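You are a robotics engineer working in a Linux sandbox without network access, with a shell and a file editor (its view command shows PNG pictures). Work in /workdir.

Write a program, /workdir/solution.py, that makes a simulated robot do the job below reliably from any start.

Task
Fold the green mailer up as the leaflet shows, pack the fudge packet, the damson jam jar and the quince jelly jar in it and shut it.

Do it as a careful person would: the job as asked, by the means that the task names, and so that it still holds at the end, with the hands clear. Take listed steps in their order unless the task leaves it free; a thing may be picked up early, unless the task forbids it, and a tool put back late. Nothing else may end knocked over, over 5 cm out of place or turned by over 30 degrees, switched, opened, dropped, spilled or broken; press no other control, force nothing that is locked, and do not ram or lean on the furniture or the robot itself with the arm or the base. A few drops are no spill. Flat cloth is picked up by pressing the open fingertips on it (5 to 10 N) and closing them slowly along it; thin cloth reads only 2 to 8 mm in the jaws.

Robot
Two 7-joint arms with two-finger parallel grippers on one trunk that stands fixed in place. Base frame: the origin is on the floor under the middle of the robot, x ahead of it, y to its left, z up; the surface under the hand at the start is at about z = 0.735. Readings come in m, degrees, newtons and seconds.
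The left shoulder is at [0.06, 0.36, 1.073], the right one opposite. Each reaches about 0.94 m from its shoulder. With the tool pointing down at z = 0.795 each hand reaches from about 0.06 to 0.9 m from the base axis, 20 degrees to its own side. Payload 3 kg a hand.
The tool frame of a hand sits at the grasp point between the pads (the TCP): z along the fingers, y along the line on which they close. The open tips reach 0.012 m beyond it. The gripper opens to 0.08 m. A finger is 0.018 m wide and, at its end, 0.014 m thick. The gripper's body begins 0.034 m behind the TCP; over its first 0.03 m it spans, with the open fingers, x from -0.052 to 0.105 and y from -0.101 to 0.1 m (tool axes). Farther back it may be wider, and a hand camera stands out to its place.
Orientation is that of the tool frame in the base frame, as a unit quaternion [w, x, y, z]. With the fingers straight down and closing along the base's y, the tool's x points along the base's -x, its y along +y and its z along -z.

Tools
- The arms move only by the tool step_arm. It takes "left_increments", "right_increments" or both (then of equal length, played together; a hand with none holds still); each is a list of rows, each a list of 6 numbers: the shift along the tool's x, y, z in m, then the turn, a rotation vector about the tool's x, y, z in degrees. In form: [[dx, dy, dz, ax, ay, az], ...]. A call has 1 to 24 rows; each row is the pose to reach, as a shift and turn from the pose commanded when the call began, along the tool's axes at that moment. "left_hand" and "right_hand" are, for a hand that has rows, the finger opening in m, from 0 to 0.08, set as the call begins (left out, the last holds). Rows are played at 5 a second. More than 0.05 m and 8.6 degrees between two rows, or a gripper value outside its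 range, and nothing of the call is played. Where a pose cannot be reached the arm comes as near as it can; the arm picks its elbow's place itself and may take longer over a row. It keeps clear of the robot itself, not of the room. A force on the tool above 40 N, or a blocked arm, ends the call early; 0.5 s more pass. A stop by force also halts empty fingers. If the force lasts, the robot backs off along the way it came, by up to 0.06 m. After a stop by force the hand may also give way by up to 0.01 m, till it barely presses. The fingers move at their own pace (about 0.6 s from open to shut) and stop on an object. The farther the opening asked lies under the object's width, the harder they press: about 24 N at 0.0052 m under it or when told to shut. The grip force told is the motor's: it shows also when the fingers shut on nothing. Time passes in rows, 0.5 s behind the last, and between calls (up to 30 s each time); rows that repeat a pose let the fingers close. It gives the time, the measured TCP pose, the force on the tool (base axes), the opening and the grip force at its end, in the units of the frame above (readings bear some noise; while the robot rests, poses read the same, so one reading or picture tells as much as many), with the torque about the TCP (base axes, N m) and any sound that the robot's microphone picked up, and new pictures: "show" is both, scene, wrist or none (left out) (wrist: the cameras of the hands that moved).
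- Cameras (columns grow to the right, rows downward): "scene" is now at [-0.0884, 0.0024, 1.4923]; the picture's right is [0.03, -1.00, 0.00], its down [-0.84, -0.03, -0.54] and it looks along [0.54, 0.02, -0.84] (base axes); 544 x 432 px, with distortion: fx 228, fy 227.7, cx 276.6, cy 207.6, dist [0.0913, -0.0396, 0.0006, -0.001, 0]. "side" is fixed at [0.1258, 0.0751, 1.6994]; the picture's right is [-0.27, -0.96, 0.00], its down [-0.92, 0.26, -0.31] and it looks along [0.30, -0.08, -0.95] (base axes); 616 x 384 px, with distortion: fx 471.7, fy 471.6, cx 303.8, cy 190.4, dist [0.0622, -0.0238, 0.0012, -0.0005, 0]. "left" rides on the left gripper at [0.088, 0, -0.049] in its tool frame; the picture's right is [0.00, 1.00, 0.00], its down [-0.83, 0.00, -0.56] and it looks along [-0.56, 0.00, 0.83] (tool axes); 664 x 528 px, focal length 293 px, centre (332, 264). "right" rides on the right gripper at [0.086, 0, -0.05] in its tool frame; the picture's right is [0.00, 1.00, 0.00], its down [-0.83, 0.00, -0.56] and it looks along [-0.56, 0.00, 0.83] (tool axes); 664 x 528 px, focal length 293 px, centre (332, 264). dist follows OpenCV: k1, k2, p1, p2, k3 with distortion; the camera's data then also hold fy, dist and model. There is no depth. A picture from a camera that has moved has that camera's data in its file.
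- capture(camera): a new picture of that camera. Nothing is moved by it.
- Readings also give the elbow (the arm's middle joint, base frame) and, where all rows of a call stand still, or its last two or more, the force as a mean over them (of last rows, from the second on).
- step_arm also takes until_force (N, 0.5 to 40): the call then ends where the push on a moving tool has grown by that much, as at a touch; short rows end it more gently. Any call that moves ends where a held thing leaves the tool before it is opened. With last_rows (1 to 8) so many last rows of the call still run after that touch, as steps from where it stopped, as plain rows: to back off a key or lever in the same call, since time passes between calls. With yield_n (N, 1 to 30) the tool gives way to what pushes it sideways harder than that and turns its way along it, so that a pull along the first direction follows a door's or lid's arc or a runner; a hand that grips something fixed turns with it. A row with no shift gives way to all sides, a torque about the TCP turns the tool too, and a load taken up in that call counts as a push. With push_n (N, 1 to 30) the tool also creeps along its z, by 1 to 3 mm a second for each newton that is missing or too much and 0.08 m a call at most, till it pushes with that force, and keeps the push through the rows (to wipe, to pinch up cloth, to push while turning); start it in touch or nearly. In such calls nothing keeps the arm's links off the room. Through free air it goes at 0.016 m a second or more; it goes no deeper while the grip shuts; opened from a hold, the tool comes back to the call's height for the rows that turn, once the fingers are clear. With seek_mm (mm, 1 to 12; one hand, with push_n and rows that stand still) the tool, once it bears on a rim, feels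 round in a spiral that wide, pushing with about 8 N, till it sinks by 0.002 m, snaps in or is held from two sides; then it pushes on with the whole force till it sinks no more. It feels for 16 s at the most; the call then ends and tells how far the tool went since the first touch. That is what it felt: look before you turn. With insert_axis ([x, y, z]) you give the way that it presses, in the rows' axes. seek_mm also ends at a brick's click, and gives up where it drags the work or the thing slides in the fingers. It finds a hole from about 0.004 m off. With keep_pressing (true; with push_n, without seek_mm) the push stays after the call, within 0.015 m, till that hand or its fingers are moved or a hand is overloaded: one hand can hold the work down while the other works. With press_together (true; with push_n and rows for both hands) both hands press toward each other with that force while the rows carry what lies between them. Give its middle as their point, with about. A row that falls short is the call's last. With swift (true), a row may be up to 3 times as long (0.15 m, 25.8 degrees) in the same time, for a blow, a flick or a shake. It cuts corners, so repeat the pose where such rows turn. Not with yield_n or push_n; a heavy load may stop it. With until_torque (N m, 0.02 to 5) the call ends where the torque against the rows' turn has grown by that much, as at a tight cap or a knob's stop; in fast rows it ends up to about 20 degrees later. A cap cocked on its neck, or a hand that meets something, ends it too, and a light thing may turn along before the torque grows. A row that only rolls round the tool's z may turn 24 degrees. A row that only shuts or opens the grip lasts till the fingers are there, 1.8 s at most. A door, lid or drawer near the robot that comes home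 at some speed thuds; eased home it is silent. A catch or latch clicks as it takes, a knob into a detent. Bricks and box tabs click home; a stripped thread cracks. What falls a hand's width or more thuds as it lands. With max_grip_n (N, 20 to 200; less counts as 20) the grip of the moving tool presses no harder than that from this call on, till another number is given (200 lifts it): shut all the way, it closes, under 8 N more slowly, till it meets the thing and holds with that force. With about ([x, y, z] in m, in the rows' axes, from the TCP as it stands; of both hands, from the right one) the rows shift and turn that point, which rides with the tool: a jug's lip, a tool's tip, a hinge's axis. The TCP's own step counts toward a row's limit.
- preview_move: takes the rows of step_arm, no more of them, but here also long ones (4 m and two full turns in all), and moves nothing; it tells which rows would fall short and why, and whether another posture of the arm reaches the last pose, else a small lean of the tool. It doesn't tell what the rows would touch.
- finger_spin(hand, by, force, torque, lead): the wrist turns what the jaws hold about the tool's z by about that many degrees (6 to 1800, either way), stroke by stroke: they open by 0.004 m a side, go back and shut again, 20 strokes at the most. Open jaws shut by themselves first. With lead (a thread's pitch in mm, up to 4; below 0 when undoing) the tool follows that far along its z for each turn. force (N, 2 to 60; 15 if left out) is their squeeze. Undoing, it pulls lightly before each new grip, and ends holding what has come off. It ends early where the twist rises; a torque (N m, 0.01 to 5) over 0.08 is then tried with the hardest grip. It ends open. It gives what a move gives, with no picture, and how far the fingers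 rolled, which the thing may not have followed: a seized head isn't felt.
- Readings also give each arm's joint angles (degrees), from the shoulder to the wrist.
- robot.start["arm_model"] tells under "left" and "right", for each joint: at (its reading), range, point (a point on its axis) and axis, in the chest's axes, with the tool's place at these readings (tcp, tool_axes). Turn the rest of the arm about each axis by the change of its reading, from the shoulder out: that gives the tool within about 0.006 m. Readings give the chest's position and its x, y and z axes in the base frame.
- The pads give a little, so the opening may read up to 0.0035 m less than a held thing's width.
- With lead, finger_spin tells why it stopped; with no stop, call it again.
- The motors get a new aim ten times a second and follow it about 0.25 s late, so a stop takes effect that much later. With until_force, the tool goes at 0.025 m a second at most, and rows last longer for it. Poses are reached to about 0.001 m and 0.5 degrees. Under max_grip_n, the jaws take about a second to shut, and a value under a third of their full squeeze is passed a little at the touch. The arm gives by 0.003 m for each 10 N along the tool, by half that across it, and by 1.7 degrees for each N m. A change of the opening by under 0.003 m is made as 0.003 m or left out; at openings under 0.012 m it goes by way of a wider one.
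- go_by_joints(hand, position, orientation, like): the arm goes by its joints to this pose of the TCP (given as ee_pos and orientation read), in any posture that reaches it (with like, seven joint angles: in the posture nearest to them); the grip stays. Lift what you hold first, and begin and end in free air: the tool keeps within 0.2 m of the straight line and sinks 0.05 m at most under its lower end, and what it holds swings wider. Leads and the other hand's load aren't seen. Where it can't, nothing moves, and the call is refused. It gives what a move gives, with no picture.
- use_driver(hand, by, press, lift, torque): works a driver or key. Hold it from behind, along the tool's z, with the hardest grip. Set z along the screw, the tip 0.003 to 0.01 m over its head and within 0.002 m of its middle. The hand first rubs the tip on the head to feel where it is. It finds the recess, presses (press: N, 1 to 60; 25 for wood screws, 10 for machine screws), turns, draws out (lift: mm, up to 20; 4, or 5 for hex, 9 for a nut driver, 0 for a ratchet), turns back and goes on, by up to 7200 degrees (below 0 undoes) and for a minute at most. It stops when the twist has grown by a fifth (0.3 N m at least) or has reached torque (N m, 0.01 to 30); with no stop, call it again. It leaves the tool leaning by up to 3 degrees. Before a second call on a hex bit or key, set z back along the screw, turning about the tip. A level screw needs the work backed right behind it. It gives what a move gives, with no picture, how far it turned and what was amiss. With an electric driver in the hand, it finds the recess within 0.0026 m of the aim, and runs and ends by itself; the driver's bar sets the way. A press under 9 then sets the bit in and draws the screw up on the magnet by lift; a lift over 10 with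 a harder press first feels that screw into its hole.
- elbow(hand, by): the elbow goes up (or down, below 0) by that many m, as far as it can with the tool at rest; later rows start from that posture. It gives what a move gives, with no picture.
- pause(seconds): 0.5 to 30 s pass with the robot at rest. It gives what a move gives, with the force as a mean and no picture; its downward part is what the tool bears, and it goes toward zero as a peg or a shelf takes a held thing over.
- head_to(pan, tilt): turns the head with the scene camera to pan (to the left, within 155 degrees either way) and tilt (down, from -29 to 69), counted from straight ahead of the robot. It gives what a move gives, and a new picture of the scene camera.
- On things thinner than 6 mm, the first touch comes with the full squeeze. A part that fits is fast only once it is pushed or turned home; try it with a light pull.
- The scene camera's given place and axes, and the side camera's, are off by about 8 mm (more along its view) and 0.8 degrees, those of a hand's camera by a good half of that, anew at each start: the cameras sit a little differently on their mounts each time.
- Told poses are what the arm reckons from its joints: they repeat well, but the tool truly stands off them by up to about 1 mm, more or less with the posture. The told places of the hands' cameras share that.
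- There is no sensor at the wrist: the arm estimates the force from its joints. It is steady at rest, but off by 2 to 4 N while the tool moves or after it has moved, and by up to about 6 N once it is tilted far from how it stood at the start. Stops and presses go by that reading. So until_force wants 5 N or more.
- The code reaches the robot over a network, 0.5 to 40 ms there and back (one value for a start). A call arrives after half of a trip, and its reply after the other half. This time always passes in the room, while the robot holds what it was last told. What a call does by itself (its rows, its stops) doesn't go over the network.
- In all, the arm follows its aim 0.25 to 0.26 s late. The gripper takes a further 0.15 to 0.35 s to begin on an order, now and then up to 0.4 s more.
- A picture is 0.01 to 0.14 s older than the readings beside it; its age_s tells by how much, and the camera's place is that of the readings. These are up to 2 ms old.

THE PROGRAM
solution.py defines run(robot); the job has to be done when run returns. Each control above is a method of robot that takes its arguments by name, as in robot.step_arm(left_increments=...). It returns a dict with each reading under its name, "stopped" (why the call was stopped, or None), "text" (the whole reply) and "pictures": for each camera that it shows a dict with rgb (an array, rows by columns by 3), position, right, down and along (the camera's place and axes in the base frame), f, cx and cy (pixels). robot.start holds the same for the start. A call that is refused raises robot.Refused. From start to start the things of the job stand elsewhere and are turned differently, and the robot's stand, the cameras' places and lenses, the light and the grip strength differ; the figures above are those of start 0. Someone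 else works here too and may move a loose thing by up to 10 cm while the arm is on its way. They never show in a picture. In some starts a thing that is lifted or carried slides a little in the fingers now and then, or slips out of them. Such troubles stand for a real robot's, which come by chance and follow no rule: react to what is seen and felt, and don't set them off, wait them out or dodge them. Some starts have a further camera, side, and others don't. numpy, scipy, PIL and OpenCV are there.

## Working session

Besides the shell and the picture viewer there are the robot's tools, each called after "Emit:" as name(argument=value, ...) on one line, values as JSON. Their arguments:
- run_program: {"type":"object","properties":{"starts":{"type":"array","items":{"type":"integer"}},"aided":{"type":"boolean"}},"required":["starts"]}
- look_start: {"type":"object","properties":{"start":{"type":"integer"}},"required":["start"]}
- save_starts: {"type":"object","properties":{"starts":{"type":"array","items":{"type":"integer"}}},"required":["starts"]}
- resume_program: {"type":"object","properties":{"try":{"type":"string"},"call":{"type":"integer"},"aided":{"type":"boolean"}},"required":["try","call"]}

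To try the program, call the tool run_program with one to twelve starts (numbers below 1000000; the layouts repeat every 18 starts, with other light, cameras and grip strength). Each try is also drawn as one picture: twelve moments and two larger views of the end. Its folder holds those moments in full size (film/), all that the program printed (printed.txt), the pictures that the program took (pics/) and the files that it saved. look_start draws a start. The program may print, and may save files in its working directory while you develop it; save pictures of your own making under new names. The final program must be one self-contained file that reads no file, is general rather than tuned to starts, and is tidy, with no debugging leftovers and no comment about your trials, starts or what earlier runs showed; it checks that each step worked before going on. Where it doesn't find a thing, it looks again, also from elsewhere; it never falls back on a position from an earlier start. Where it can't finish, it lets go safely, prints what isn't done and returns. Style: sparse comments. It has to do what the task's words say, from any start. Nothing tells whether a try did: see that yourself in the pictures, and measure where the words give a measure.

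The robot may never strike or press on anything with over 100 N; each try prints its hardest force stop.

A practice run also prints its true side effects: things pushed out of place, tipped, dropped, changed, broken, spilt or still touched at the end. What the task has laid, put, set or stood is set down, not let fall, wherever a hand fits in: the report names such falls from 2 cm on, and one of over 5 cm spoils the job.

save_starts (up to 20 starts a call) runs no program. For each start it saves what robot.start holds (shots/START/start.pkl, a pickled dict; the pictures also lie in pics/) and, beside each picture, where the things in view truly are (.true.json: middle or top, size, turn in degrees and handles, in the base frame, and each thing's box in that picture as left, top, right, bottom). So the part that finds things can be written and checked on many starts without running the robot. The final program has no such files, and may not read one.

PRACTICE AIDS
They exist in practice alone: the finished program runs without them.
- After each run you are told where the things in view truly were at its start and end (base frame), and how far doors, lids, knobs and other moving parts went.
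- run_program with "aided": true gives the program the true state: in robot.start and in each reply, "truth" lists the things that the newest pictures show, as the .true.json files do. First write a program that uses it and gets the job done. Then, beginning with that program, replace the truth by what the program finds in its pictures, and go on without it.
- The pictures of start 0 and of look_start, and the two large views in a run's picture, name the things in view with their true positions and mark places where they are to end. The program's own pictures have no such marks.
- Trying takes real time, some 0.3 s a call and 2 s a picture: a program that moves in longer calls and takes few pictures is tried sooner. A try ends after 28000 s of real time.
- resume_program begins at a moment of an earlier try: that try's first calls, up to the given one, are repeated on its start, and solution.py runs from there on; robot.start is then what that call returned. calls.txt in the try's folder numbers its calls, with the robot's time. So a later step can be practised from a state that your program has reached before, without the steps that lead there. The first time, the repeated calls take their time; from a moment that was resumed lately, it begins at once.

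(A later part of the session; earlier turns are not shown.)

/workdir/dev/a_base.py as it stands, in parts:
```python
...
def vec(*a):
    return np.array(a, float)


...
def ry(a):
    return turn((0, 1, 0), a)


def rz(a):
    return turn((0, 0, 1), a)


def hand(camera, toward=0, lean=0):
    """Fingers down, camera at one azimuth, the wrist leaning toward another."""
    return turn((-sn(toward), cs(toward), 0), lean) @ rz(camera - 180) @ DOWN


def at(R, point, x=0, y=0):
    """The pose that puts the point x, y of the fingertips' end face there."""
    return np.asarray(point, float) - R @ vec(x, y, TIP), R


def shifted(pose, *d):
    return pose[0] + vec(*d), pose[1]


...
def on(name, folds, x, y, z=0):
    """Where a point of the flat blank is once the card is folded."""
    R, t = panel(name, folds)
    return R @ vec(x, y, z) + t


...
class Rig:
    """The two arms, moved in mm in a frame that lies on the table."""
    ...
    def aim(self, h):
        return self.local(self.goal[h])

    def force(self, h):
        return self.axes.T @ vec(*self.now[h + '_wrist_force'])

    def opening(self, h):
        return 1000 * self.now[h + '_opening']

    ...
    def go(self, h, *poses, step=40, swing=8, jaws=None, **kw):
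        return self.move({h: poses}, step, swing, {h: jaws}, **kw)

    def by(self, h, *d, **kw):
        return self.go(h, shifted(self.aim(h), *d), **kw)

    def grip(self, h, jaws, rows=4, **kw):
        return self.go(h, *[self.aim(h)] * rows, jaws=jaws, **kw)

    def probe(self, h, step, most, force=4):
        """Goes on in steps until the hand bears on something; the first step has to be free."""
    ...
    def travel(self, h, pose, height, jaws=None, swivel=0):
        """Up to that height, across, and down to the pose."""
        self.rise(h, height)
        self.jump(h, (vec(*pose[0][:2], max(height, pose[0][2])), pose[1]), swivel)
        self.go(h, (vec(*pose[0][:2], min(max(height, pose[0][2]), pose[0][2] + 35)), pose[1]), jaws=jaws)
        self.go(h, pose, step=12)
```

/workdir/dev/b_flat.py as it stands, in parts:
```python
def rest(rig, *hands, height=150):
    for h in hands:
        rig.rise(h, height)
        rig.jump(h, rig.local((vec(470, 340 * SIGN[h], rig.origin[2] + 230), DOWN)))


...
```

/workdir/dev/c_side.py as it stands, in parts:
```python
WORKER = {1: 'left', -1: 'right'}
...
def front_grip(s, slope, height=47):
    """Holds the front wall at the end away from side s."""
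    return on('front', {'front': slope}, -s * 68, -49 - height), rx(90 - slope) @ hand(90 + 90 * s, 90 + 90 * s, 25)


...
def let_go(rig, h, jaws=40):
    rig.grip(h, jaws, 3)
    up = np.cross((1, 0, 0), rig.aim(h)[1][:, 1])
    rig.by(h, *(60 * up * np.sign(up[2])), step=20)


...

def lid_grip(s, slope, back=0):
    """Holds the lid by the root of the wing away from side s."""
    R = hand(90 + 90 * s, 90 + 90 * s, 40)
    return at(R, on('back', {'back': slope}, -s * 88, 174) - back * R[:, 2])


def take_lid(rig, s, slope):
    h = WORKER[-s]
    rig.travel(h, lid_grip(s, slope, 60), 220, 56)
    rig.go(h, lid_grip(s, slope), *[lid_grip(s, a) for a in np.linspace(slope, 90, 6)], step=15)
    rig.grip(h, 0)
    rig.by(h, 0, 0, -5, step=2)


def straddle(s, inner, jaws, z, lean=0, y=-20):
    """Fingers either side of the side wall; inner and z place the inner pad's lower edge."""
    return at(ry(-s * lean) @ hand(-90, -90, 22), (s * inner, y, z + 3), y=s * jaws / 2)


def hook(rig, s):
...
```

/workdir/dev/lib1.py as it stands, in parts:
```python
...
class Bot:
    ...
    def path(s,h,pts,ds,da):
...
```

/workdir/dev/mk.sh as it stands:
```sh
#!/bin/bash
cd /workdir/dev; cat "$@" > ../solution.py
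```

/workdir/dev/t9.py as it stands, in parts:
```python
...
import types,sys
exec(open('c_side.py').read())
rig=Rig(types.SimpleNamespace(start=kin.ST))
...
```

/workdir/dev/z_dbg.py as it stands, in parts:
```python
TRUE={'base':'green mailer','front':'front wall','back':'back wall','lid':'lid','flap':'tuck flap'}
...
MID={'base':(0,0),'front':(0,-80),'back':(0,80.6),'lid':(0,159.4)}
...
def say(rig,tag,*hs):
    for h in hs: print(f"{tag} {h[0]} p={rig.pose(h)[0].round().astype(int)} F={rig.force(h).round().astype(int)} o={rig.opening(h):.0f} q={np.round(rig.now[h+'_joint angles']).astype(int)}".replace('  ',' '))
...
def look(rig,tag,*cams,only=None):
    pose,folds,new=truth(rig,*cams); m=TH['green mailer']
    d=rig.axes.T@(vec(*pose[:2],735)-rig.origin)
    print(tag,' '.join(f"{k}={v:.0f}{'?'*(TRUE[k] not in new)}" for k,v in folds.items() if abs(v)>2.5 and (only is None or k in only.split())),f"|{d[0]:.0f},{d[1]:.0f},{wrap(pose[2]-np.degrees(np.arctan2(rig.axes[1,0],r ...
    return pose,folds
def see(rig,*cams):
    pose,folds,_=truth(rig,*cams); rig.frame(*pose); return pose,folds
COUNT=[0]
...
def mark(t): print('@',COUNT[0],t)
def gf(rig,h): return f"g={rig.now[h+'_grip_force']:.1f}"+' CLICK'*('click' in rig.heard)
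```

```bash
cd /workdir/dev; python - <<'E'
s=open('c_side.py').read()
s=s.replace("ry(-s * lean) @ hand(-90, -90, 22)","ry(-s * lean) @ hand(-90, -90, 22) @ rz(-s * 1.3 * lean)")
s=s.replace('''    rig.go(h, lid_grip(s, slope), *[lid_grip(s, a) for a in np.linspace(slope, 90, 6)], step=15)
    rig.grip(h, 0)
    rig.by(h, 0, 0, -5, step=2)
''','''    rig.go(h, lid_grip(s, slope), lid_grip(s, slope + 10), step=15)
    rig.grip(h, 0)
    rig.go(h, *[lid_grip(s, a) for a in np.linspace(slope + 10, 90, 8)], step=6)
''')
open('c_side.py','w').write(s)
E
cat >> z_dbg.py <<'E'
_truth=truth
def truth(rig,*cams):
    pose,folds,new=_truth(rig,*cams)
    if 'back wall' not in new:
        for k in('bearL','bearR'):
            if TRUE[k] in new:
                c=rz(-pose[2])@(vec(*new[TRUE[k]]['centre'])*1000-vec(*pose[:2],735))
                folds['back']=min(np.arange(20,110,.5),key=lambda a:np.linalg.norm(on(k,{**folds,'back':a},*MID[k])-c)); new['back wall']=0
    return pose,folds,new
E
cat > m7.py <<'E'
ONLY='front back lid flap outL topL inL'
def run(robot):
    rig=Rig(robot); COUNT[0]=203; s=-1; A,B=WORKER[s],WORKER[-s]; _,f=see(rig,"left","scene")
    rig.go(B,front_grip(s,90),step=3)
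    print(straddle(s,56,44,30,5)[1][:,1])
    hook(rig,s); rig.probe(A,(0,0,-2),12,12); print(); say(rig,'',A,B); look(rig,'palm','left','right','scene',only=ONLY); mark('palm')
    let_go(rig,B,26); _,f=look(rig,'free','left','right','scene',only=ONLY); say(rig,'',A); mark('free')
    rest(rig,B)
    take_lid(rig,s,f['back']); look(rig,'lid','left','right','scene',only=ONLY); say(rig,'',A,B); mark('lid')
    z=rig.aim(A)[0][2]-straddle(s,56,44,0,5)[0][2]; print(z)
    for inner,jaws in((66,30),(75,18),(82.5,9.5)):
        rig.go(A,*[straddle(s,inner,jaws,z,5)]*4,jaws=jaws,step=4); look(rig,f'{jaws}','left','right','scene',only=ONLY); say(rig,gf(rig,A),A)
    mark('clamp')
    for dz in (2,0,-2,-4,-6,-8):
        rig.go(A,straddle(s,82.5,9.5,z+dz,0),step=2,swing=2); look(rig,f'{dz}','left','right','scene',only=ONLY); say(rig,gf(rig,A),A)
        if rig.force(A)[2]>25: break
E
./mk.sh a_base.py z_dbg.py b_flat.py c_side.py m7.py; python - <<'E'
import sys; sys.path.insert(0,'/workdir/dev')
from a_base import *
exec(open('/workdir/dev/c_side.py').read())
print(straddle(-1,56,44,30,5)[1][:,1],straddle(1,56,44,30,5)[1][:,1])
E
```

```text
[-0.98609503  0.10496019  0.12884079] [-0.98609503 -0.10496019 -0.12884079]
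```

Emit:
resume_program(try="066_start4", call=203, aided=true)

```text
start 4: the program ran to its end; ended at 418 s after 81 calls; force stops 0; side effects: treat fudge broken; treat box right dust is still touched; treat box left side is still touched; treat box left inner is still touched; treat box left front ear is still touched; treat box left roll is still touched; picture: runs/073_start4/film.png
truly, at the start (base frame, m): green mailer middle [0.458, 0.042, 0.736], turned 40.0 degrees; fudge packet middle [0.344, -0.242, 0.744], turned 117.0 degrees; green mailer inside top [0.455, 0.046, 0.738], turned 40.0 degrees; damson jam jar middle [0.414, 0.286, 0.755], turned -87.0 degrees; quince jelly jar middle [0.563, 0.285, 0.755], turned -8.0 degrees; green mailer left front ear middle [0.424, -0.088, 0.736], turned to -0.0 degrees (shut 90.0, open 0.0); green mailer left outer wall middle [0.363, -0.036, 0.736], turned to -0.0 degrees (shut 90.0, open 0.0); green mailer left wall top middle [0.336, -0.058, 0.736], turned to -0.0 degrees (shut 90.0, open 0.0); green mailer left inner wall middle [0.31, -0.079, 0.736], turned to -0.0 degrees (shut 90.0, open 0.0); green mailer front wall middle [0.509, -0.019, 0.736], turned to 0.0 degrees (shut 90.0, open 0.0); green mailer right inner wall middle [0.605, 0.164, 0.736], turned to -0.0 degrees (shut 90.0, open 0.0); green mailer left back ear middle [0.324, 0.034, 0.736], turned to 0.0 degrees (shut 90.0, open 0.0); green mailer right wall top middle [0.579, 0.143, 0.736], turned to -0.0 degrees (shut 90.0, open 0.0); green mailer right lid wing middle [0.435, 0.23, 0.736], turned to 0.0 degrees (shut 90.0, open 0.0); green mailer right back ear middle [0.491, 0.173, 0.736], turned to 0.0 degrees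 (shut 90.0, open 0.0); green mailer back wall middle [0.406, 0.105, 0.736], turned to -0.0 degrees (shut 90.0, open 0.0)
truly, at the end (base frame, m): green mailer middle [0.462, 0.0, 0.738], turned 87.0 degrees; fudge packet middle [0.42, -0.44, 0.744], turned -180.0 degrees; green mailer inside top [0.458, 0.0, 0.74], turned 87.0 degrees; damson jam jar middle [0.381, 0.47, 0.755], turned -87.0 degrees; quince jelly jar middle [0.5, 0.47, 0.755], turned -8.0 degrees; green mailer left front ear middle [0.505, -0.091, 0.773], turned to 90.2 degrees (shut 90.0, open 0.0); green mailer right lid wing middle [0.414, 0.103, 0.85], turned to -3.6 degrees (shut 90.0, open 0.0); green mailer left inner wall middle [0.457, -0.085, 0.772], turned to 117.3 degrees (shut 90.0, open 0.0); green mailer left outer wall middle [0.457, -0.091, 0.768], turned to 90.5 degrees (shut 90.0, open 0.0); green mailer left wall top middle [0.457, -0.088, 0.801], turned to 61.7 degrees (shut 90.0, open 0.0); green mailer left back ear middle [0.427, -0.086, 0.769], turned to 90.4 degrees (shut 90.0, open 0.0); green mailer right inner wall middle [0.471, 0.141, 0.826], turned to 1.1 degrees (shut 90.0, open 0.0); green mailer front wall middle [0.528, -0.004, 0.764], turned to 56.4 degrees (shut 90.0, open 0.0); green mailer right wall top middle [0.47, 0.125, 0.797], turned to 0.1 degrees (shut 90.0, open 0.0); green mailer lid middle [0.41, 0.001, 0.849], turned to 7.7 degrees (shut 90.0, open 0.0); green mailer right back ear middle [0.437, 0.091, 0.772], turned to 83.4 degrees (shut 90.0, open 0.0)
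truly, parts that move: green mailer left front ear turns from 90 (shut) to 0 (open) degrees: -0 at the start, -0 to 94.6 on the way, 90.2 at the end; green mailer left outer wall turns from 90 (shut) to 0 (open) degrees: -0 at the start, -0 to 90.9 on the way, 90.5 at the end; green mailer left wall top turns from 90 (shut) to 0 (open) degrees: -0 at the start, -0 to 67.4 on the way, 61.7 at the end; green mailer left inner wall turns from 90 (shut) to 0 (open) degrees: -0 at the start, -0 to 117.6 on the way, 117.3 at the end; green mailer front wall turns from 90 (shut) to 0 (open) degrees: 0 at the start, 0 to 89.7 on the way, 56.4 at the end; green mailer right inner wall turns from 90 (shut) to 0 (open) degrees: -0 at the start, -0 to 1.1 on the way, 1.1 at the end; green mailer left back ear turns from 90 (shut) to 0 (open) degrees: 0 at the start, 0 to 97.3 on the way, 90.4 at the end; green mailer right wall top turns from 90 (shut) to 0 (open) degrees: -0 at the start, -0 to 0.1 on the way, 0.1 at the end
outL=86 topL=66 inL=74 |-0,0,0.1 
g=1.0 r p=[-76 -23 54] F=[ 0 -2 2] o=44 q=[ 10  34  22 116  -7  53 -138]
   probe 0.7   probe 2.0   probe 3.8   probe 4.4   probe 9.2   probe 11.0   probe 14.7
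 r p=[-75 -24 44] F=[ 0 4 18] o=44 q=[  9  36  22 117  -7  50 -138]
 l p=[ 68 -49 48] F=[ 0 -3 -1] o=3 q=[ -1 33 32 133 33  9 -96]
palm front=89 back=52 outL=88 topL=64 inL=82 |-0,-0,0.5 
@ 230 palm
free front=86 back=51 outL=88 topL=63 inL=82 |-0,0,0.5 
 r p=[-74 -26 43] F=[ 2 -2 13] o=44 q=[  9  36  22 117  -7  50 -138]
@ 235 free
lid front=56 back=86 lid=4 outL=90 topL=62 inL=83 |-3,10,-7.3 t1
 r p=[-79 -24 38] F=[-6 -4 3] o=45 q=[ 10  36  21 116  -8  52 -138]
 l p=[ 99 49 136] F=[8 4 3] o=3 q=[ 35  4  -4 150  87  33 -136]
@ 246 lid
19.99999999999997
  MSG stopped in row 4 (right hand): the held thing left the tool; the commanded pose is now the measured one
  l p=[101 49 136] F=[4 1 5] o=3 q=[ 35  4  -4 150  86  33 -136]
  r p=[-84 -26 39] F=[ 1 -2 2] o=31 q=[  9  36  21 116  -8  52 -138]
30 front=56 back=84 lid=7 outL=91 topL=61 inL=96 |-4,6,-6.6 t1
g=4.6 r p=[-86 -28 39] F=[-4 -4 1] o=31 q=[  9  36  21 116  -8  52 -139]
  MSG stopped in row 4 (right hand): the held thing left the tool; the commanded pose is now the measured one
  l p=[100 50 136] F=[3 1 4] o=3 q=[ 35  4  -4 150  86  33 -136]
  r p=[-90 -28 38] F=[-3 -3 2] o=15 q=[  9  36  21 116  -8  52 -139]
18 front=56 back=81 lid=8 outL=91 topL=61 inL=110 |-4,3,-6.3 t1
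g=4.5 r p=[-92 -29 38] F=[-6 -2 1] o=19 q=[  9  36  21 116  -8  52 -139]
9.5 front=56 back=80 lid=9 outL=90 topL=63 inL=117 |-0,4,-5.6 t1
g=15.8 r p=[-91 -28 38] F=[-18 -6  9] o=12 q=[  9  36  21 116  -8  52 -139]
@ 260 clamp
2 front=56 back=82 lid=9 outL=90 topL=62 inL=118 |-0,5,-5.2 t1
g=8.4 r p=[-91 -28 39] F=[-14 -7  7] o=11 q=[  4  36  24 118  -7  48 -148]
0 front=56 back=82 lid=9 outL=90 topL=62 inL=118 |-0,5,-5.1 t1
g=8.6 r p=[-91 -28 38] F=[-15 -5 12] o=11 q=[  4  36  24 118  -7  48 -148]
-2 front=56 back=82 lid=9 outL=90 topL=62 inL=118 |-0,5,-4.9 t1
g=9.7 r p=[-91 -27 36] F=[-13 -6 13] o=11 q=[  4  36  24 118  -7  48 -148]
-4 front=56 back=82 lid=8 outL=90 topL=62 inL=118 |-0,5,-4.8 t1
g=8.5 r p=[-91 -27 35] F=[-13 -5 16] o=11 q=[  4  36  24 118  -7  47 -148]
-6 front=56 back=82 lid=8 outL=90 topL=62 inL=118 |-1,5,-4.6 t1
g=9.0 r p=[-91 -28 35] F=[-14 -3 21] o=11 q=[  4  36  24 119  -7  47 -148]
-8 front=56 back=83 lid=8 outL=90 topL=62 inL=117 |-1,5,-4.3 t1
g=9.6 r p=[-91 -28 35] F=[-15 -1 26] o=11 q=[  4  36  24 118  -7  47 -148]
```

```bash
cd /workdir/dev; python - <<'E'
s=open('c_side.py').read()
a=s.index('def lid_grip')
s=s[:a]+'''def lid_push(s, slope, back=0):
    """One open finger bears on the outside of the wing away from side s."""
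    R = hand(90 + 90 * s, 90 + 90 * s, 40)
    return at(R, on('back', {'back': slope}, -s * 88, 174) - vec(0, 28, 0) - back * R[:, 2])


def raise_lid(rig, s, slope):
    h = WORKER[-s]
    rig.travel(h, shifted(lid_push(s, slope, 60), 0, 28, 0), 220, 56)
    rig.go(h, shifted(lid_push(s, slope), 0, 28, 0), step=15)
    rig.go(h, *[lid_push(s, a) for a in np.linspace(slope + 8, 94, 10)], step=6)


def straddle(s, x, z, lean=0, y=-18):
    """Fingers either side of the side wall; x and z place the middle between their tips."""
    return at(ry(-s * lean) @ hand(-90, -90, 22) @ rz(-s * lean), (s * x, y, z))


def hook(rig, s):
    h = WORKER[s]
    rig.travel(h, straddle(s, 212, 107), 200, 64, 25)
    rig.go(h, *[straddle(s, x, z) for x, z in ((129, 107), (112, 101), (102, 88), (98, 73), (94, 58), (88, 50))],
           straddle(s, 88, 42, 5), step=10)
    look(rig,'over',h,'scene',only=ONLY); say(rig,'',h)
'''
open('c_side.py','w').write(s)
E
cat > m7.py <<'E'
ONLY='front back lid flap outL topL inL'
def run(robot):
    rig=Rig(robot); COUNT[0]=203; s=-1; A,B=WORKER[s],WORKER[-s]; _,f=see(rig,"left","scene")
    rig.go(B,front_grip(s,90),step=3)
    hook(rig,s); rig.probe(A,(0,0,-2),12,12); print(); say(rig,'',A,B); look(rig,'palm','left','right','scene',only=ONLY); mark('palm')
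    rig.grip(B,20); rig.by(A,0,3,0,step=1)
    let_go(rig,B,26); _,f=look(rig,'free','left','right','scene',only=ONLY); say(rig,'',A); mark('free')
    rest(rig,B)
    raise_lid(rig,s,f['back']); look(rig,'lid','left','right','scene',only=ONLY); say(rig,'',A,B); mark('lid')
    rig.grip(A,9.5,6); look(rig,'clamp','left','right','scene',only=ONLY); say(rig,gf(rig,A),A); mark('clamp')
    z=(rig.aim(A)[0]-straddle(s,88,0,5)[0])[2]
    for dz,lean in ((-2,3),(-4,1),(-6,0),(-8,0),(-10,0),(-12,0)):
        rig.go(A,straddle(s,87.4,z+dz,lean,-15),step=2,swing=2); look(rig,f'{dz}','left','right','scene',only=ONLY); say(rig,gf(rig,A),A)
        if rig.force(A)[2]>29: break
E
./mk.sh a_base.py z_dbg.py b_flat.py c_side.py m7.py
```

```text
(no output)
```

Emit:
resume_program(try="066_start4", call=203, aided=true)

```text
start 4: the program ran to its end; ended at 415 s after 59 calls; force stops 0; side effects: treat fudge broken; treat box lid is still touched; treat box left side is still touched; treat box left inner is still touched; treat box left roll is still touched; picture: runs/074_start4/film.png
truly, at the start (base frame, m): green mailer middle [0.458, 0.042, 0.736], turned 40.0 degrees; fudge packet middle [0.344, -0.242, 0.744], turned 117.0 degrees; green mailer inside top [0.455, 0.046, 0.738], turned 40.0 degrees; damson jam jar middle [0.414, 0.286, 0.755], turned -87.0 degrees; quince jelly jar middle [0.563, 0.285, 0.755], turned -8.0 degrees; green mailer left front ear middle [0.424, -0.088, 0.736], turned to -0.0 degrees (shut 90.0, open 0.0); green mailer left outer wall middle [0.363, -0.036, 0.736], turned to -0.0 degrees (shut 90.0, open 0.0); green mailer left wall top middle [0.336, -0.058, 0.736], turned to -0.0 degrees (shut 90.0,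 open 0.0); green mailer left inner wall middle [0.31, -0.079, 0.736], turned to -0.0 degrees (shut 90.0, open 0.0); green mailer front wall middle [0.509, -0.019, 0.736], turned to 0.0 degrees (shut 90.0, open 0.0); green mailer right inner wall middle [0.605, 0.164, 0.736], turned to -0.0 degrees (shut 90.0, open 0.0); green mailer left back ear middle [0.324, 0.034, 0.736], turned to 0.0 degrees (shut 90.0, open 0.0); green mailer right wall top middle [0.579, 0.143, 0.736], turned to -0.0 degrees (shut 90.0, open 0.0); green mailer right lid wing middle [0.435, 0.23, 0.736], turned to 0.0 degrees (shut 90.0, open 0.0); green mailer right back ear middle [0.491, 0.173, 0.736], turned to 0.0 degrees (shut 90.0, open 0.0); green mailer back wall middle [0.406, 0.105, 0.736], turned to -0.0 degrees (shut 90.0, open 0.0)
truly, at the end (base frame, m): green mailer middle [0.471, 0.002, 0.737], turned 88.0 degrees; fudge packet middle [0.42, -0.44, 0.744], turned -180.0 degrees; green mailer inside top [0.467, 0.002, 0.738], turned 88.0 degrees; damson jam jar middle [0.381, 0.47, 0.755], turned -87.0 degrees; quince jelly jar middle [0.5, 0.47, 0.755], turned -8.0 degrees; green mailer left front ear middle [0.502, -0.087, 0.77], turned to 90.2 degrees (shut 90.0, open 0.0); green mailer left inner wall middle [0.468, -0.082, 0.771], turned to 112.3 degrees (shut 90.0, open 0.0); green mailer left outer wall middle [0.468, -0.089, 0.768], turned to 90.4 degrees (shut 90.0, open 0.0); green mailer left wall top middle [0.468, -0.085, 0.801], turned to 66.8 degrees (shut 90.0, open 0.0); green mailer right lid wing middle [0.427, 0.105, 0.846], turned to 1.5 degrees (shut 90.0, open 0.0); green mailer left back ear middle [0.441, -0.085, 0.767], turned to 90.0 degrees (shut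 90.0, open 0.0); green mailer right inner wall middle [0.475, 0.145, 0.822], turned to 1.1 degrees (shut 90.0, open 0.0); green mailer right wall top middle [0.475, 0.127, 0.793], turned to 0.1 degrees (shut 90.0, open 0.0); green mailer front wall middle [0.526, 0.0, 0.767], turned to 78.9 degrees (shut 90.0, open 0.0); green mailer lid middle [0.424, 0.003, 0.847], turned to 2.5 degrees (shut 90.0, open 0.0); green mailer left lid wing middle [0.421, -0.099, 0.846], turned to 0.1 degrees (shut 90.0, open 0.0)
truly, parts that move: green mailer left front ear turns from 90 (shut) to 0 (open) degrees: -0 at the start, -0 to 93.6 on the way, 90.2 at the end; green mailer left outer wall turns from 90 (shut) to 0 (open) degrees: -0 at the start, -0 to 90.4 on the way, 90.4 at the end; green mailer left wall top turns from 90 (shut) to 0 (open) degrees: -0 at the start, -0 to 66.8 on the way, 66.8 at the end; green mailer left inner wall turns from 90 (shut) to 0 (open) degrees: -0 at the start, -0 to 116.7 on the way, 112.3 at the end; green mailer front wall turns from 90 (shut) to 0 (open) degrees: 0 at the start, 0 to 89.7 on the way, 78.9 at the end; green mailer right inner wall turns from 90 (shut) to 0 (open) degrees: -0 at the start, -0 to 1.1 on the way, 1.1 at the end; green mailer left back ear turns from 90 (shut) to 0 (open) degrees: 0 at the start, 0 to 90 on the way, 90 at the end; green mailer right wall top turns from 90 (shut) to 0 (open) degrees: -0 at the start, -0 to 0.1 on the way, 0.1 at the end
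over front=90 back=51 outL=86 topL=65 inL=76 |-1,0,0.1 
 r p=[-87 -23 53] F=[0 0 3] o=64 q=[  8  34  22 117  -7  53 -140]
   probe -0.6   probe -0.1   probe 1.7   probe 1.8   probe 6.9   probe 8.7   probe 13.7
 r p=[-87 -23 43] F=[ 0 4 18] o=63 q=[  8  35  22 118  -8  50 -141]
 l p=[ 68 -49 48] F=[-1 -1 1] o=3 q=[ -1 33 32 133 33  9 -96]
palm front=89 back=52 outL=87 topL=62 inL=85 |-1,-0,0.6 
@ 224 palm
free front=88 back=50 outL=87 topL=61 inL=86 |-1,0,0.6 
 r p=[-86 -23 43] F=[ 2 -4 13] o=64 q=[  8  35  22 118  -7  50 -140]
@ 231 free
lid front=88 back=90 lid=6 outL=88 topL=60 inL=87 |-1,0,0.6 
 r p=[-86 -23 43] F=[ 2 -4 14] o=64 q=[  8  35  22 118  -7  50 -140]
 l p=[ 96 13 136] F=[-1 3 3] o=56 q=[ 34  8  -5 145  84  35 -135]
@ 242 lid
clamp front=89 back=90 lid=4 outL=90 topL=63 inL=117 |1,-0,0.1 t1
g=14.8 r p=[-87 -23 43] F=[ 1 -4 14] o=11 q=[  8  35  22 118  -7  50 -140]
@ 246 clamp
-2 front=87 back=92 lid=4 outL=90 topL=64 inL=116 |1,-2,-1.6 
g=3.7 r p=[-87 -22 41] F=[ 1 -4 14] o=10 q=[  6  35  24 119  -7  49 -144]
  MSG stopped in row 2 (right hand): the held thing left the tool; the commanded pose is now the measured one
  l p=[ 96 12 136] F=[0 1 2] o=56 q=[ 34  8  -5 144  84  35 -135]
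  r p=[-87 -23 41] F=[ 1 -1 3] o=10 q=[  5  35  24 119  -7  48 -146]
-4 front=79 back=91 lid=3 outL=90 topL=64 inL=116 |1,-4,-3.0 
g=1.9 r p=[-87 -23 41] F=[ 1 -1 3] o=10 q=[  5  35  24 119  -7  48 -146]
-6 front=79 back=90 lid=3 outL=90 topL=66 inL=114 |2,-4,-3.1 
g=3.9 r p=[-87 -23 41] F=[-3 2 26] o=10 q=[  4  35  25 119  -7  47 -148]
-8 front=79 back=90 outL=90 topL=67 inL=112 |2,-4,-3.1 
g=4.6 r p=[-87 -23 40] F=[-4 4 31] o=10 q=[  4  35  25 120  -7  47 -148]
```

```bash
cd /workdir/dev; cat > m7.py <<'E'
ONLY='front back lid flap outL topL inL'
def run(robot):
    rig=Rig(robot); COUNT[0]=242; s=-1; A,B=WORKER[s],WORKER[-s]; _,f=see(rig,"left","right","scene")
    def st(t): look(rig,t,'left','right','scene',only=ONLY); say(rig,gf(rig,A)+f" M={np.round(rig.axes.T@rig.now[A+'_moment'],2)}",A)
    rig.by(A,0,3,-3,step=2); st('again')
    rig.grip(A,0,6); st('clamp')
    p,R=rig.aim(A); piv=vec(-11,-49,64)
    for a in (1.5,3,4.5):
        Q=ry(s*a); rig.go(A,(piv+Q@(p-piv)+vec(-a*.5,0,0),Q@R),step=1,swing=1); st(f'a{a}')
    rig.by(A,0,0,-2); st('down'); mark('down')
    for j in (8,11,14): rig.grip(A,j,5); st(f'j{j}')
E
./mk.sh a_base.py z_dbg.py b_flat.py c_side.py m7.py
```

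```text
(no output)
```

Emit:
resume_program(try="074_start4", call=242, aided=true)

```text
start 4: the program ran to its end; ended at 420 s after 39 calls; force stops 0; side effects: treat fudge broken; treat box lid is still touched; treat box left side is still touched; treat box left inner is still touched; treat box left roll is still touched; picture: runs/075_start4/film.png
truly, at the start (base frame, m): green mailer middle [0.458, 0.042, 0.736], turned 40.0 degrees; fudge packet middle [0.344, -0.242, 0.744], turned 117.0 degrees; green mailer inside top [0.455, 0.046, 0.738], turned 40.0 degrees; damson jam jar middle [0.414, 0.286, 0.755], turned -87.0 degrees; quince jelly jar middle [0.563, 0.285, 0.755], turned -8.0 degrees; green mailer left front ear middle [0.424, -0.088, 0.736], turned to -0.0 degrees (shut 90.0, open 0.0); green mailer left outer wall middle [0.363, -0.036, 0.736], turned to -0.0 degrees (shut 90.0, open 0.0); green mailer left wall top middle [0.336, -0.058, 0.736], turned to -0.0 degrees (shut 90.0, open 0.0); green mailer left inner wall middle [0.31, -0.079, 0.736], turned to -0.0 degrees (shut 90.0, open 0.0); green mailer front wall middle [0.509, -0.019, 0.736], turned to 0.0 degrees (shut 90.0, open 0.0); green mailer right inner wall middle [0.605, 0.164, 0.736], turned to -0.0 degrees (shut 90.0, open 0.0); green mailer left back ear middle [0.324, 0.034, 0.736], turned to 0.0 degrees (shut 90.0, open 0.0); green mailer right wall top middle [0.579, 0.143, 0.736], turned to -0.0 degrees (shut 90.0, open 0.0); green mailer right lid wing middle [0.435, 0.23, 0.736], turned to 0.0 degrees (shut 90.0, open 0.0); green mailer right back ear middle [0.491, 0.173, 0.736], turned to 0.0 degrees (shut 90.0, open 0.0); green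 mailer back wall middle [0.406, 0.105, 0.736], turned to -0.0 degrees (shut 90.0, open 0.0)
truly, at the end (base frame, m): green mailer middle [0.479, 0.002, 0.737], turned 83.0 degrees; fudge packet middle [0.42, -0.44, 0.744], turned -180.0 degrees; green mailer inside top [0.475, 0.002, 0.738], turned 83.0 degrees; damson jam jar middle [0.381, 0.47, 0.755], turned -87.0 degrees; quince jelly jar middle [0.5, 0.47, 0.755], turned -8.0 degrees; green mailer left front ear middle [0.504, -0.089, 0.771], turned to 89.8 degrees (shut 90.0, open 0.0); green mailer left inner wall middle [0.469, -0.079, 0.773], turned to 119.5 degrees (shut 90.0, open 0.0); green mailer left outer wall middle [0.468, -0.088, 0.768], turned to 90.3 degrees (shut 90.0, open 0.0); green mailer left wall top middle [0.469, -0.085, 0.802], turned to 53.1 degrees (shut 90.0, open 0.0); green mailer right lid wing middle [0.433, 0.111, 0.846], turned to 1.4 degrees (shut 90.0, open 0.0); green mailer left back ear middle [0.438, -0.081, 0.769], turned to 89.8 degrees (shut 90.0, open 0.0); green mailer right inner wall middle [0.496, 0.144, 0.822], turned to 1.0 degrees (shut 90.0, open 0.0); green mailer right wall top middle [0.493, 0.127, 0.793], turned to 0.1 degrees (shut 90.0, open 0.0); green mailer front wall middle [0.535, -0.005, 0.767], turned to 75.5 degrees (shut 90.0, open 0.0); green mailer lid middle [0.42, 0.009, 0.847], turned to 1.9 degrees (shut 90.0, open 0.0); green mailer right back ear middle [0.459, 0.095, 0.769], turned to 83.1 degrees (shut 90.0, open 0.0)
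truly, parts that move: green mailer left front ear turns from 90 (shut) to 0 (open) degrees: -0 at the start, -0 to 93.6 on the way, 89.8 at the end; green mailer left outer wall turns from 90 (shut) to 0 (open) degrees: -0 at the start, -0 to 90.4 on the way, 90.3 at the end; green mailer left wall top turns from 90 (shut) to 0 (open) degrees: -0 at the start, -0 to 65 on the way, 53.1 at the end; green mailer left inner wall turns from 90 (shut) to 0 (open) degrees: -0 at the start, -0 to 121.7 on the way, 119.5 at the end; green mailer front wall turns from 90 (shut) to 0 (open) degrees: 0 at the start, 0 to 91.4 on the way, 75.5 at the end; green mailer right inner wall turns from 90 (shut) to 0 (open) degrees: -0 at the start, -0 to 1.1 on the way, 1 at the end; green mailer left back ear turns from 90 (shut) to 0 (open) degrees: 0 at the start, 0 to 90 on the way, 89.8 at the end; green mailer right wall top turns from 90 (shut) to 0 (open) degrees: -0 at the start, -0 to 0.1 on the way, 0.1 at the end
again front=90 lid=6 outL=88 topL=60 inL=87 back=90 |0,0,0.0 t1
g=0.4 M=[-0.16 -0.87 -0.21] r p=[-85 -21 42] F=[ 3 -4 18] o=64 q=[  8  35  22 119  -7  49 -140]
clamp front=91 lid=4 outL=90 topL=64 inL=116 back=90 |2,-1,-0.4 t1
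g=36.3 M=[-0.32 -0.65 -0.11] r p=[-86 -21 42] F=[ 2 -1 18] o=11 q=[  8  35  23 119  -7  49 -141]
a1.5 front=91 lid=4 outL=90 topL=64 inL=116 back=91 |3,-1,-1.3 
g=35.8 M=[-0.46 -0.28 0.26] r p=[-85 -20 42] F=[ 4 1 22] o=10 q=[  7  35  23 119  -7  48 -142]
a3 front=91 lid=3 outL=90 topL=64 inL=116 back=91 |3,-2,-1.6 
g=36.0 M=[-0.52 -0.06 0.27] r p=[-85 -20 42] F=[ 3 2 28] o=10 q=[  6  35  24 119  -7  48 -143]
a4.5 front=91 outL=90 topL=64 inL=116 back=91 |4,-4,-2.8 
g=36.1 M=[0.38 0.06 0.53] r p=[-85 -20 41] F=[ 3 1 34] o=10 q=[  6  35  24 120  -6  47 -144]
down front=91 outL=90 topL=64 inL=115 back=91 |4,-4,-3.1 
g=36.4 M=[-0.06 -0.05 0.37] r p=[-85 -20 42] F=[ 3 3 37] o=9 q=[  5  35  24 120  -6  47 -144]
@ 269 down
j8 front=84 outL=90 topL=62 inL=117 back=88 |4,-7,-4.8 
g=8.4 M=[ 0.19 -0.05 -0.02] r p=[-85 -20 42] F=[-1 0 3] o=9 q=[  5  35  24 120  -6  46 -144]
j11 front=76 outL=90 topL=54 inL=122 back=84 |4,-11,-7.6 
g=8.0 M=[0.03 0.16 0. ] r p=[-85 -21 42] F=[0 2 6] o=12 q=[  5  35  24 120  -6  46 -144]
j14 front=76 outL=90 topL=53 inL=120 back=84 |3,-12,-8.5 
g=2.0 M=[0.1 0.23 0.03] r p=[-85 -21 42] F=[0 0 4] o=14 q=[  5  35  25 120  -6  46 -144]
```

```bash
cd /workdir/dev; cat > m7.py <<'E'
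ONLY='front back lid flap outL topL inL'
def run(robot):
    rig=Rig(robot); COUNT[0]=242; s=-1; A,B=WORKER[s],WORKER[-s]; _,f=see(rig,"left","right","scene")
    def st(t): look(rig,t,'left','right','scene',only=ONLY); print('  ',gf(rig,A),f"My={(rig.axes.T@rig.now[A+'_moment'])[1]:.2f}",rig.pose(A)[0].round(),rig.force(A).round(),round(rig.opening(A)))
    rig.by(A,0,3,-5,step=2); st('again')
    rig.grip(A,26,5); st('half')
    p,R=rig.aim(A); piv=vec(-11,-49,64)
    for a in (1.5,2.5,3.5):
        Q=ry(s*a); rig.go(A,(piv+Q@(p-piv)+vec(-a*.5,0,0),Q@R),step=1,swing=1); st(f'a{a}')
    mark('down')
    for j in (18,13,9,4): rig.grip(A,j,5); st(f'j{j}')
E
./mk.sh a_base.py z_dbg.py b_flat.py c_side.py m7.py
```

```text
(no output)
```

Emit:
resume_program(try="074_start4", call=242, aided=true)

```text
start 4: the program ran to its end; ended at 419 s after 39 calls; force stops 0; side effects: treat fudge broken; treat box lid is still touched; treat box left side is still touched; treat box left inner is still touched; treat box left roll is still touched; picture: runs/076_start4/film.png
truly, at the start (base frame, m): green mailer middle [0.458, 0.042, 0.736], turned 40.0 degrees; fudge packet middle [0.344, -0.242, 0.744], turned 117.0 degrees; green mailer inside top [0.455, 0.046, 0.738], turned 40.0 degrees; damson jam jar middle [0.414, 0.286, 0.755], turned -87.0 degrees; quince jelly jar middle [0.563, 0.285, 0.755], turned -8.0 degrees; green mailer left front ear middle [0.424, -0.088, 0.736], turned to -0.0 degrees (shut 90.0, open 0.0); green mailer left outer wall middle [0.363, -0.036, 0.736], turned to -0.0 degrees (shut 90.0, open 0.0); green mailer left wall top middle [0.336, -0.058, 0.736], turned to -0.0 degrees (shut 90.0, open 0.0);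 green mailer left inner wall middle [0.31, -0.079, 0.736], turned to -0.0 degrees (shut 90.0, open 0.0); green mailer front wall middle [0.509, -0.019, 0.736], turned to 0.0 degrees (shut 90.0, open 0.0); green mailer right inner wall middle [0.605, 0.164, 0.736], turned to -0.0 degrees (shut 90.0, open 0.0); green mailer left back ear middle [0.324, 0.034, 0.736], turned to 0.0 degrees (shut 90.0, open 0.0); green mailer right wall top middle [0.579, 0.143, 0.736], turned to -0.0 degrees (shut 90.0, open 0.0); green mailer right lid wing middle [0.435, 0.23, 0.736], turned to 0.0 degrees (shut 90.0, open 0.0); green mailer right back ear middle [0.491, 0.173, 0.736], turned to 0.0 degrees (shut 90.0, open 0.0); green mailer back wall middle [0.406, 0.105, 0.736], turned to -0.0 degrees (shut 90.0, open 0.0)
truly, at the end (base frame, m): green mailer middle [0.478, 0.004, 0.737], turned 85.0 degrees; fudge packet middle [0.42, -0.44, 0.744], turned -180.0 degrees; damson jam jar middle [0.381, 0.47, 0.755], turned -87.0 degrees; quince jelly jar middle [0.5, 0.47, 0.755], turned -8.0 degrees; green mailer left front ear middle [0.504, -0.086, 0.77], turned to 90.0 degrees (shut 90.0, open 0.0); green mailer left inner wall middle [0.471, -0.08, 0.772], turned to 113.2 degrees (shut 90.0, open 0.0); green mailer left outer wall middle [0.47, -0.087, 0.769], turned to 90.3 degrees (shut 90.0, open 0.0); green mailer left wall top middle [0.471, -0.083, 0.802], turned to 66.8 degrees (shut 90.0, open 0.0); green mailer right lid wing middle [0.431, 0.111, 0.848], turned to 1.1 degrees (shut 90.0, open 0.0); green mailer left back ear middle [0.44, -0.081, 0.77], turned to 89.8 degrees (shut 90.0, open 0.0); green mailer right inner wall middle [0.492, 0.146, 0.823], turned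 to 1.1 degrees (shut 90.0, open 0.0); green mailer right wall top middle [0.49, 0.129, 0.794], turned to 0.1 degrees (shut 90.0, open 0.0); green mailer front wall middle [0.533, -0.001, 0.767], turned to 79.2 degrees (shut 90.0, open 0.0); green mailer lid middle [0.422, 0.009, 0.848], turned to 1.8 degrees (shut 90.0, open 0.0); green mailer right back ear middle [0.455, 0.096, 0.77], turned to 83.4 degrees (shut 90.0, open 0.0); green mailer left lid wing middle [0.413, -0.093, 0.848], turned to 0.1 degrees (shut 90.0, open 0.0)
truly, parts that move: green mailer left front ear turns from 90 (shut) to 0 (open) degrees: -0 at the start, -0 to 90.5 on the way, 90 at the end; green mailer left outer wall turns from 90 (shut) to 0 (open) degrees: -0 at the start, -0 to 90.3 on the way, 90.3 at the end; green mailer left wall top turns from 90 (shut) to 0 (open) degrees: -0 at the start, -0 to 78.3 on the way, 66.8 at the end; green mailer left inner wall turns from 90 (shut) to 0 (open) degrees: -0 at the start, -0 to 113.2 on the way, 113.2 at the end; green mailer front wall turns from 90 (shut) to 0 (open) degrees: 0 at the start, 0 to 89.7 on the way, 79.2 at the end; green mailer right inner wall turns from 90 (shut) to 0 (open) degrees: -0 at the start, -0 to 1.1 on the way, 1.1 at the end; green mailer left back ear turns from 90 (shut) to 0 (open) degrees: 0 at the start, 0 to 89.8 on the way, 89.8 at the end; green mailer right wall top turns from 90 (shut) to 0 (open) degrees: -0 at the start, -0 to 0.1 on the way, 0.1 at the end
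again front=89 lid=6 outL=88 topL=60 inL=87 back=91 |0,0,-0.0 
   g=0.5 My=-0.98 [-85. -21.  42.] [ 2. -4. 21.] 64
half front=89 lid=6 outL=89 topL=60 inL=106 back=91 |0,0,-0.1 
   g=1.0 My=-0.98 [-85. -21.  42.] [ 3. -4. 20.] 26
a1.5 front=90 lid=6 outL=89 topL=64 inL=102 back=91 |-0,0,-0.1 
   g=0.3 My=-0.50 [-85. -21.  41.] [ 2. -4. 23.] 26
a2.5 front=90 lid=6 outL=89 topL=70 inL=95 back=91 |-0,0,-0.2 
   g=0.3 My=-0.20 [-85. -21.  41.] [ 4. -4. 24.] 26
a3.5 front=89 lid=6 outL=89 topL=76 inL=89 back=91 |0,0,-0.4 
   g=0.0 My=0.16 [-84. -21.  40.] [ 4. -2. 27.] 26
@ 265 down
j18 front=89 lid=6 outL=90 topL=78 inL=91 back=92 |0,-0,-0.6 
   g=5.3 My=-0.20 [-84. -21.  40.] [ 3.  1. 27.] 19
  MSG stopped in row 3 (right hand): the held thing left the tool; the commanded pose is now the measured one
  l p=[ 98 11 136] F=[-1 1 2] o=56 q=[ 34  8  -5 145  84  35 -135]
  r p=[-86 -21 40] F=[ 1 -1 3] o=12 q=[  6  35  23 120  -7  46 -142]
j13 front=79 outL=90 topL=69 inL=109 back=86 |3,-9,-6.2 t1
   g=2.7 My=0.28 [-86. -21.  40.] [ 1. -1.  3.] 12
j9 front=79 outL=90 topL=68 inL=112 back=85 |4,-10,-6.8 t1
   g=6.9 My=0.06 [-85. -22.  41.] [ 1. -0.  4.] 10
j4 front=79 outL=90 topL=67 inL=113 back=83 |5,-11,-6.7 t1
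   g=36.7 My=-0.21 [-85. -23.  41.] [ 0. -0.  3.] 9
```

```bash
cd /workdir/dev; cat > m7.py <<'E'
ONLY='front back lid flap outL topL inL'
def run(robot):
    rig=Rig(robot); COUNT[0]=242; s=-1; A,B=WORKER[s],WORKER[-s]; _,f=see(rig,"left","right","scene")
    def st(t): look(rig,t,'left','right','scene',only=ONLY); print('  ',gf(rig,A),f"My={(rig.axes.T@rig.now[A+'_moment'])[1]:.2f}",rig.pose(A)[0].round(),rig.force(A).round(),round(rig.opening(A)))
    rig.by(A,0,3,-5,step=2)
    rig.grip(A,26,5)
    p,R=rig.aim(A); piv=vec(-11,-49,64)
    for a in (3.5,):
        Q=ry(s*a); rig.go(A,(piv+Q@(p-piv)+vec(-a*.6,0,0),Q@R),step=1,swing=1); st(f'a{a}')
    mark('down')
    for j in (6,): rig.grip(A,j,6); st(f'j{j}')
    rig.by(A,0,0,-2); st('more')
E
./mk.sh a_base.py z_dbg.py b_flat.py c_side.py m7.py
```

```text
(no output)
```

Emit:
resume_program(try="074_start4", call=242, aided=true)

```text
start 4: the program crashed; ended at 412 s after 10 calls; force stops 1, the hardest at 47 N; side effects: treat fudge broken; treat box lid is still touched; treat box left side is still touched; treat box left inner is still touched; treat box left roll is still touched; picture: runs/077_start4/film.png
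truly, at the start (base frame, m): green mailer middle [0.458, 0.042, 0.736], turned 40.0 degrees; fudge packet middle [0.344, -0.242, 0.744], turned 117.0 degrees; green mailer inside top [0.455, 0.046, 0.738], turned 40.0 degrees; damson jam jar middle [0.414, 0.286, 0.755], turned -87.0 degrees; quince jelly jar middle [0.563, 0.285, 0.755], turned -8.0 degrees; green mailer left front ear middle [0.424, -0.088, 0.736], turned to -0.0 degrees (shut 90.0, open 0.0); green mailer left outer wall middle [0.363, -0.036, 0.736], turned to -0.0 degrees (shut 90.0, open 0.0); green mailer left wall top middle [0.336, -0.058, 0.736], turned to -0.0 degrees (shut 90.0, open 0.0); green mailer left inner wall middle [0.31, -0.079, 0.736], turned to -0.0 degrees (shut 90.0, open 0.0); green mailer front wall middle [0.509, -0.019, 0.736], turned to 0.0 degrees (shut 90.0, open 0.0); green mailer right inner wall middle [0.605, 0.164, 0.736], turned to -0.0 degrees (shut 90.0, open 0.0); green mailer left back ear middle [0.324, 0.034, 0.736], turned to 0.0 degrees (shut 90.0, open 0.0); green mailer right wall top middle [0.579, 0.143, 0.736], turned to -0.0 degrees (shut 90.0, open 0.0); green mailer right lid wing middle [0.435, 0.23, 0.736], turned to 0.0 degrees (shut 90.0, open 0.0); green mailer right back ear middle [0.491, 0.173, 0.736], turned to 0.0 degrees (shut 90.0, open 0.0); green mailer back wall middle [0.406, 0.105, 0.736], turned to -0.0 degrees (shut 90.0, open 0.0)
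truly, at the end (base frame, m): green mailer middle [0.477, 0.003, 0.737], turned 85.0 degrees; fudge packet middle [0.42, -0.44, 0.744], turned -180.0 degrees; damson jam jar middle [0.381, 0.47, 0.755], turned -87.0 degrees; quince jelly jar middle [0.5, 0.47, 0.755], turned -8.0 degrees; green mailer left front ear middle [0.503, -0.086, 0.77], turned to 89.9 degrees (shut 90.0, open 0.0); green mailer left inner wall middle [0.47, -0.081, 0.772], turned to 111.9 degrees (shut 90.0, open 0.0); green mailer left outer wall middle [0.47, -0.087, 0.768], turned to 90.2 degrees (shut 90.0, open 0.0); green mailer left wall top middle [0.47, -0.084, 0.801], turned to 68.1 degrees (shut 90.0, open 0.0); green mailer right lid wing middle [0.431, 0.11, 0.847], turned to 1.0 degrees (shut 90.0, open 0.0); green mailer right inner wall middle [0.488, 0.146, 0.823], turned to 1.1 degrees (shut 90.0, open 0.0); green mailer right wall top middle [0.487, 0.129, 0.793], turned to 0.1 degrees (shut 90.0, open 0.0); green mailer front wall middle [0.531, -0.001, 0.767], turned to 79.3 degrees (shut 90.0, open 0.0); green mailer lid middle [0.423, 0.008, 0.847], turned to 0.7 degrees (shut 90.0, open 0.0); green mailer left lid wing middle [0.415, -0.094, 0.847], turned to 0.1 degrees (shut 90.0, open 0.0); green mailer tuck flap middle [0.419, 0.008, 0.922], turned to 0.1 degrees (shut 90.0, open 0.0); green mailer right outer wall middle [0.485, 0.111, 0.764], turned to 58.3 degrees (shut 90.0, open 0.0)
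truly, parts that move: green mailer left front ear turns from 90 (shut) to 0 (open) degrees: -0 at the start, -0 to 89.9 on the way, 89.9 at the end; green mailer left outer wall turns from 90 (shut) to 0 (open) degrees: -0 at the start, -0 to 90.2 on the way, 90.2 at the end; green mailer left wall top turns from 90 (shut) to 0 (open) degrees: -0 at the start, -0 to 75.6 on the way, 68.1 at the end; green mailer left inner wall turns from 90 (shut) to 0 (open) degrees: -0 at the start, -0 to 111.9 on the way, 111.9 at the end; green mailer front wall turns from 90 (shut) to 0 (open) degrees: 0 at the start, 0 to 89.4 on the way, 79.3 at the end; green mailer right inner wall turns from 90 (shut) to 0 (open) degrees: -0 at the start, -0 to 1.1 on the way, 1.1 at the end; green mailer left back ear turns from 90 (shut) to 0 (open) degrees: 0 at the start, 0 to 89.6 on the way, 89.6 at the end; green mailer right wall top turns from 90 (shut) to 0 (open) degrees: -0 at the start, -0 to 0.1 on the way, 0.1 at the end
a3.5 front=89 lid=6 outL=89 topL=76 inL=89 back=92 |0,0,-0.4 
   g=0.0 My=0.23 [-84. -21.  40.] [ 6. -2. 27.] 26
@ 251 down
  MSG stopped in row 1 (right hand): the force on the tool passed its limit at 47 N (the readings are from after the stop); the commanded pose is now the measured one
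  l p=[ 97 11 136] F=[0 1 2] o=56 q=[ 34  8  -5 144  84  35 -135]
  r p=[-86 -22 41] F=[1 1 4] o=10 q=[  6  35  24 120  -7  46 -143]
Traceback (most recent call last):
  File "solution.py", line 531, in run
    for j in (6,): rig.grip(A,j,6); st(f'j{j}')
                   ~~~~~~~~^^^^^^^
  File "solution.py", line 195, in grip
    return self.go(h, *[self.aim(h)] * rows, jaws=jaws, **kw)
           ~~~~~~~^^^^^^^^^^^^^^^^^^^^^^^^^^^^^^^^^^^^^^^^^^^
  File "solution.py", line 189, in go
    return self.move({h: poses}, step, swing, {h: jaws}, **kw)
           ~~~~~~~~~^^^^^^^^^^^^^^^^^^^^^^^^^^^^^^^^^^^^^^^^^^
  File "solution.py", line 180, in move
    raise Trouble('the arm met something')
<run_path>.Trouble: the arm met something
```

```bash
cd /workdir/runs; grep -il click */printed.txt; for d in $(grep -il click */printed.txt | tail -1); do cut -c1-200 $d | tail -40; done
```

```text
031_start13/printed.txt
035_start13/printed.txt
038_start13/printed.txt
14 tabX=79.89 z=3.13 top=70.3 out=89.7 front=91.3 c=[1. 1. 2.] 87.0 [-86.4  -0.2  37.6] [ 2.   0.4 -0.4] 0.0142 0.2
17 tabX=84.51 z=3.08 top=68.7 out=90.0 front=91.3 c=[1. 1. 2.] 87.0 [-86.2  -0.4  37.5] [-0.9 -0.2 -0.5] 0.0146 6.7
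STOP stopped in row 1 (right hand): the held thing left the tool; the commanded pose is now the
H off tabX=83.62 z=3.09 top=68.7 out=90.0 front=91.3 c=[ 0. 11.  2.] 93.0 [-86.2  -0.5  37.3] [-1.  -0.5 -0.5] 0.0132 1.4
press tabX=83.34 z=2.95 top=70.1 out=89.9 front=91.3 c=[ 0. 11.  1.] 94.0 [-86.4  -0.9  34. ] [-3.8  5.  15.8] 0.0133 1.9
  MSG heard: click
untwist tabX=83.37 z=0.70 top=89.9 out=89.5 front=87.9 c=[ 0. 11.  2.] 93.0 [-85.6  -1.4  31.9] [-2.   2.1  8.9] 0.0133 1.7
in tabX=83.26 z=0.65 top=90.1 out=89.7 front=88.0 c=[ 0. 10.  1.] 93.0 [-85.3  -1.5  31.8] [-4.3  4.6 16.3] 0.0135 3.2
in tabX=83.28 z=0.56 top=90.1 out=90.4 front=88.0 c=[ 0. 10.  1.] 93.0 [-84.5  -1.4  31.8] [-7.8  5.9 21.7] 0.014 4.3
in tabX=83.28 z=0.55 top=90.2 out=90.4 front=88.0 c=[2. 9. 1.] 93.0 [-82.5  -2.   31.7] [-9.1  4.7 25.8] 0.014 4.9
off tabX=83.26 z=0.67 top=90.2 out=89.5 front=88.0 c=[ 5. 10.  1.] 93.0 [-87.5   0.1  99.7] [ 0.5 -1.5 -0.5] 0.0299 0.1
```

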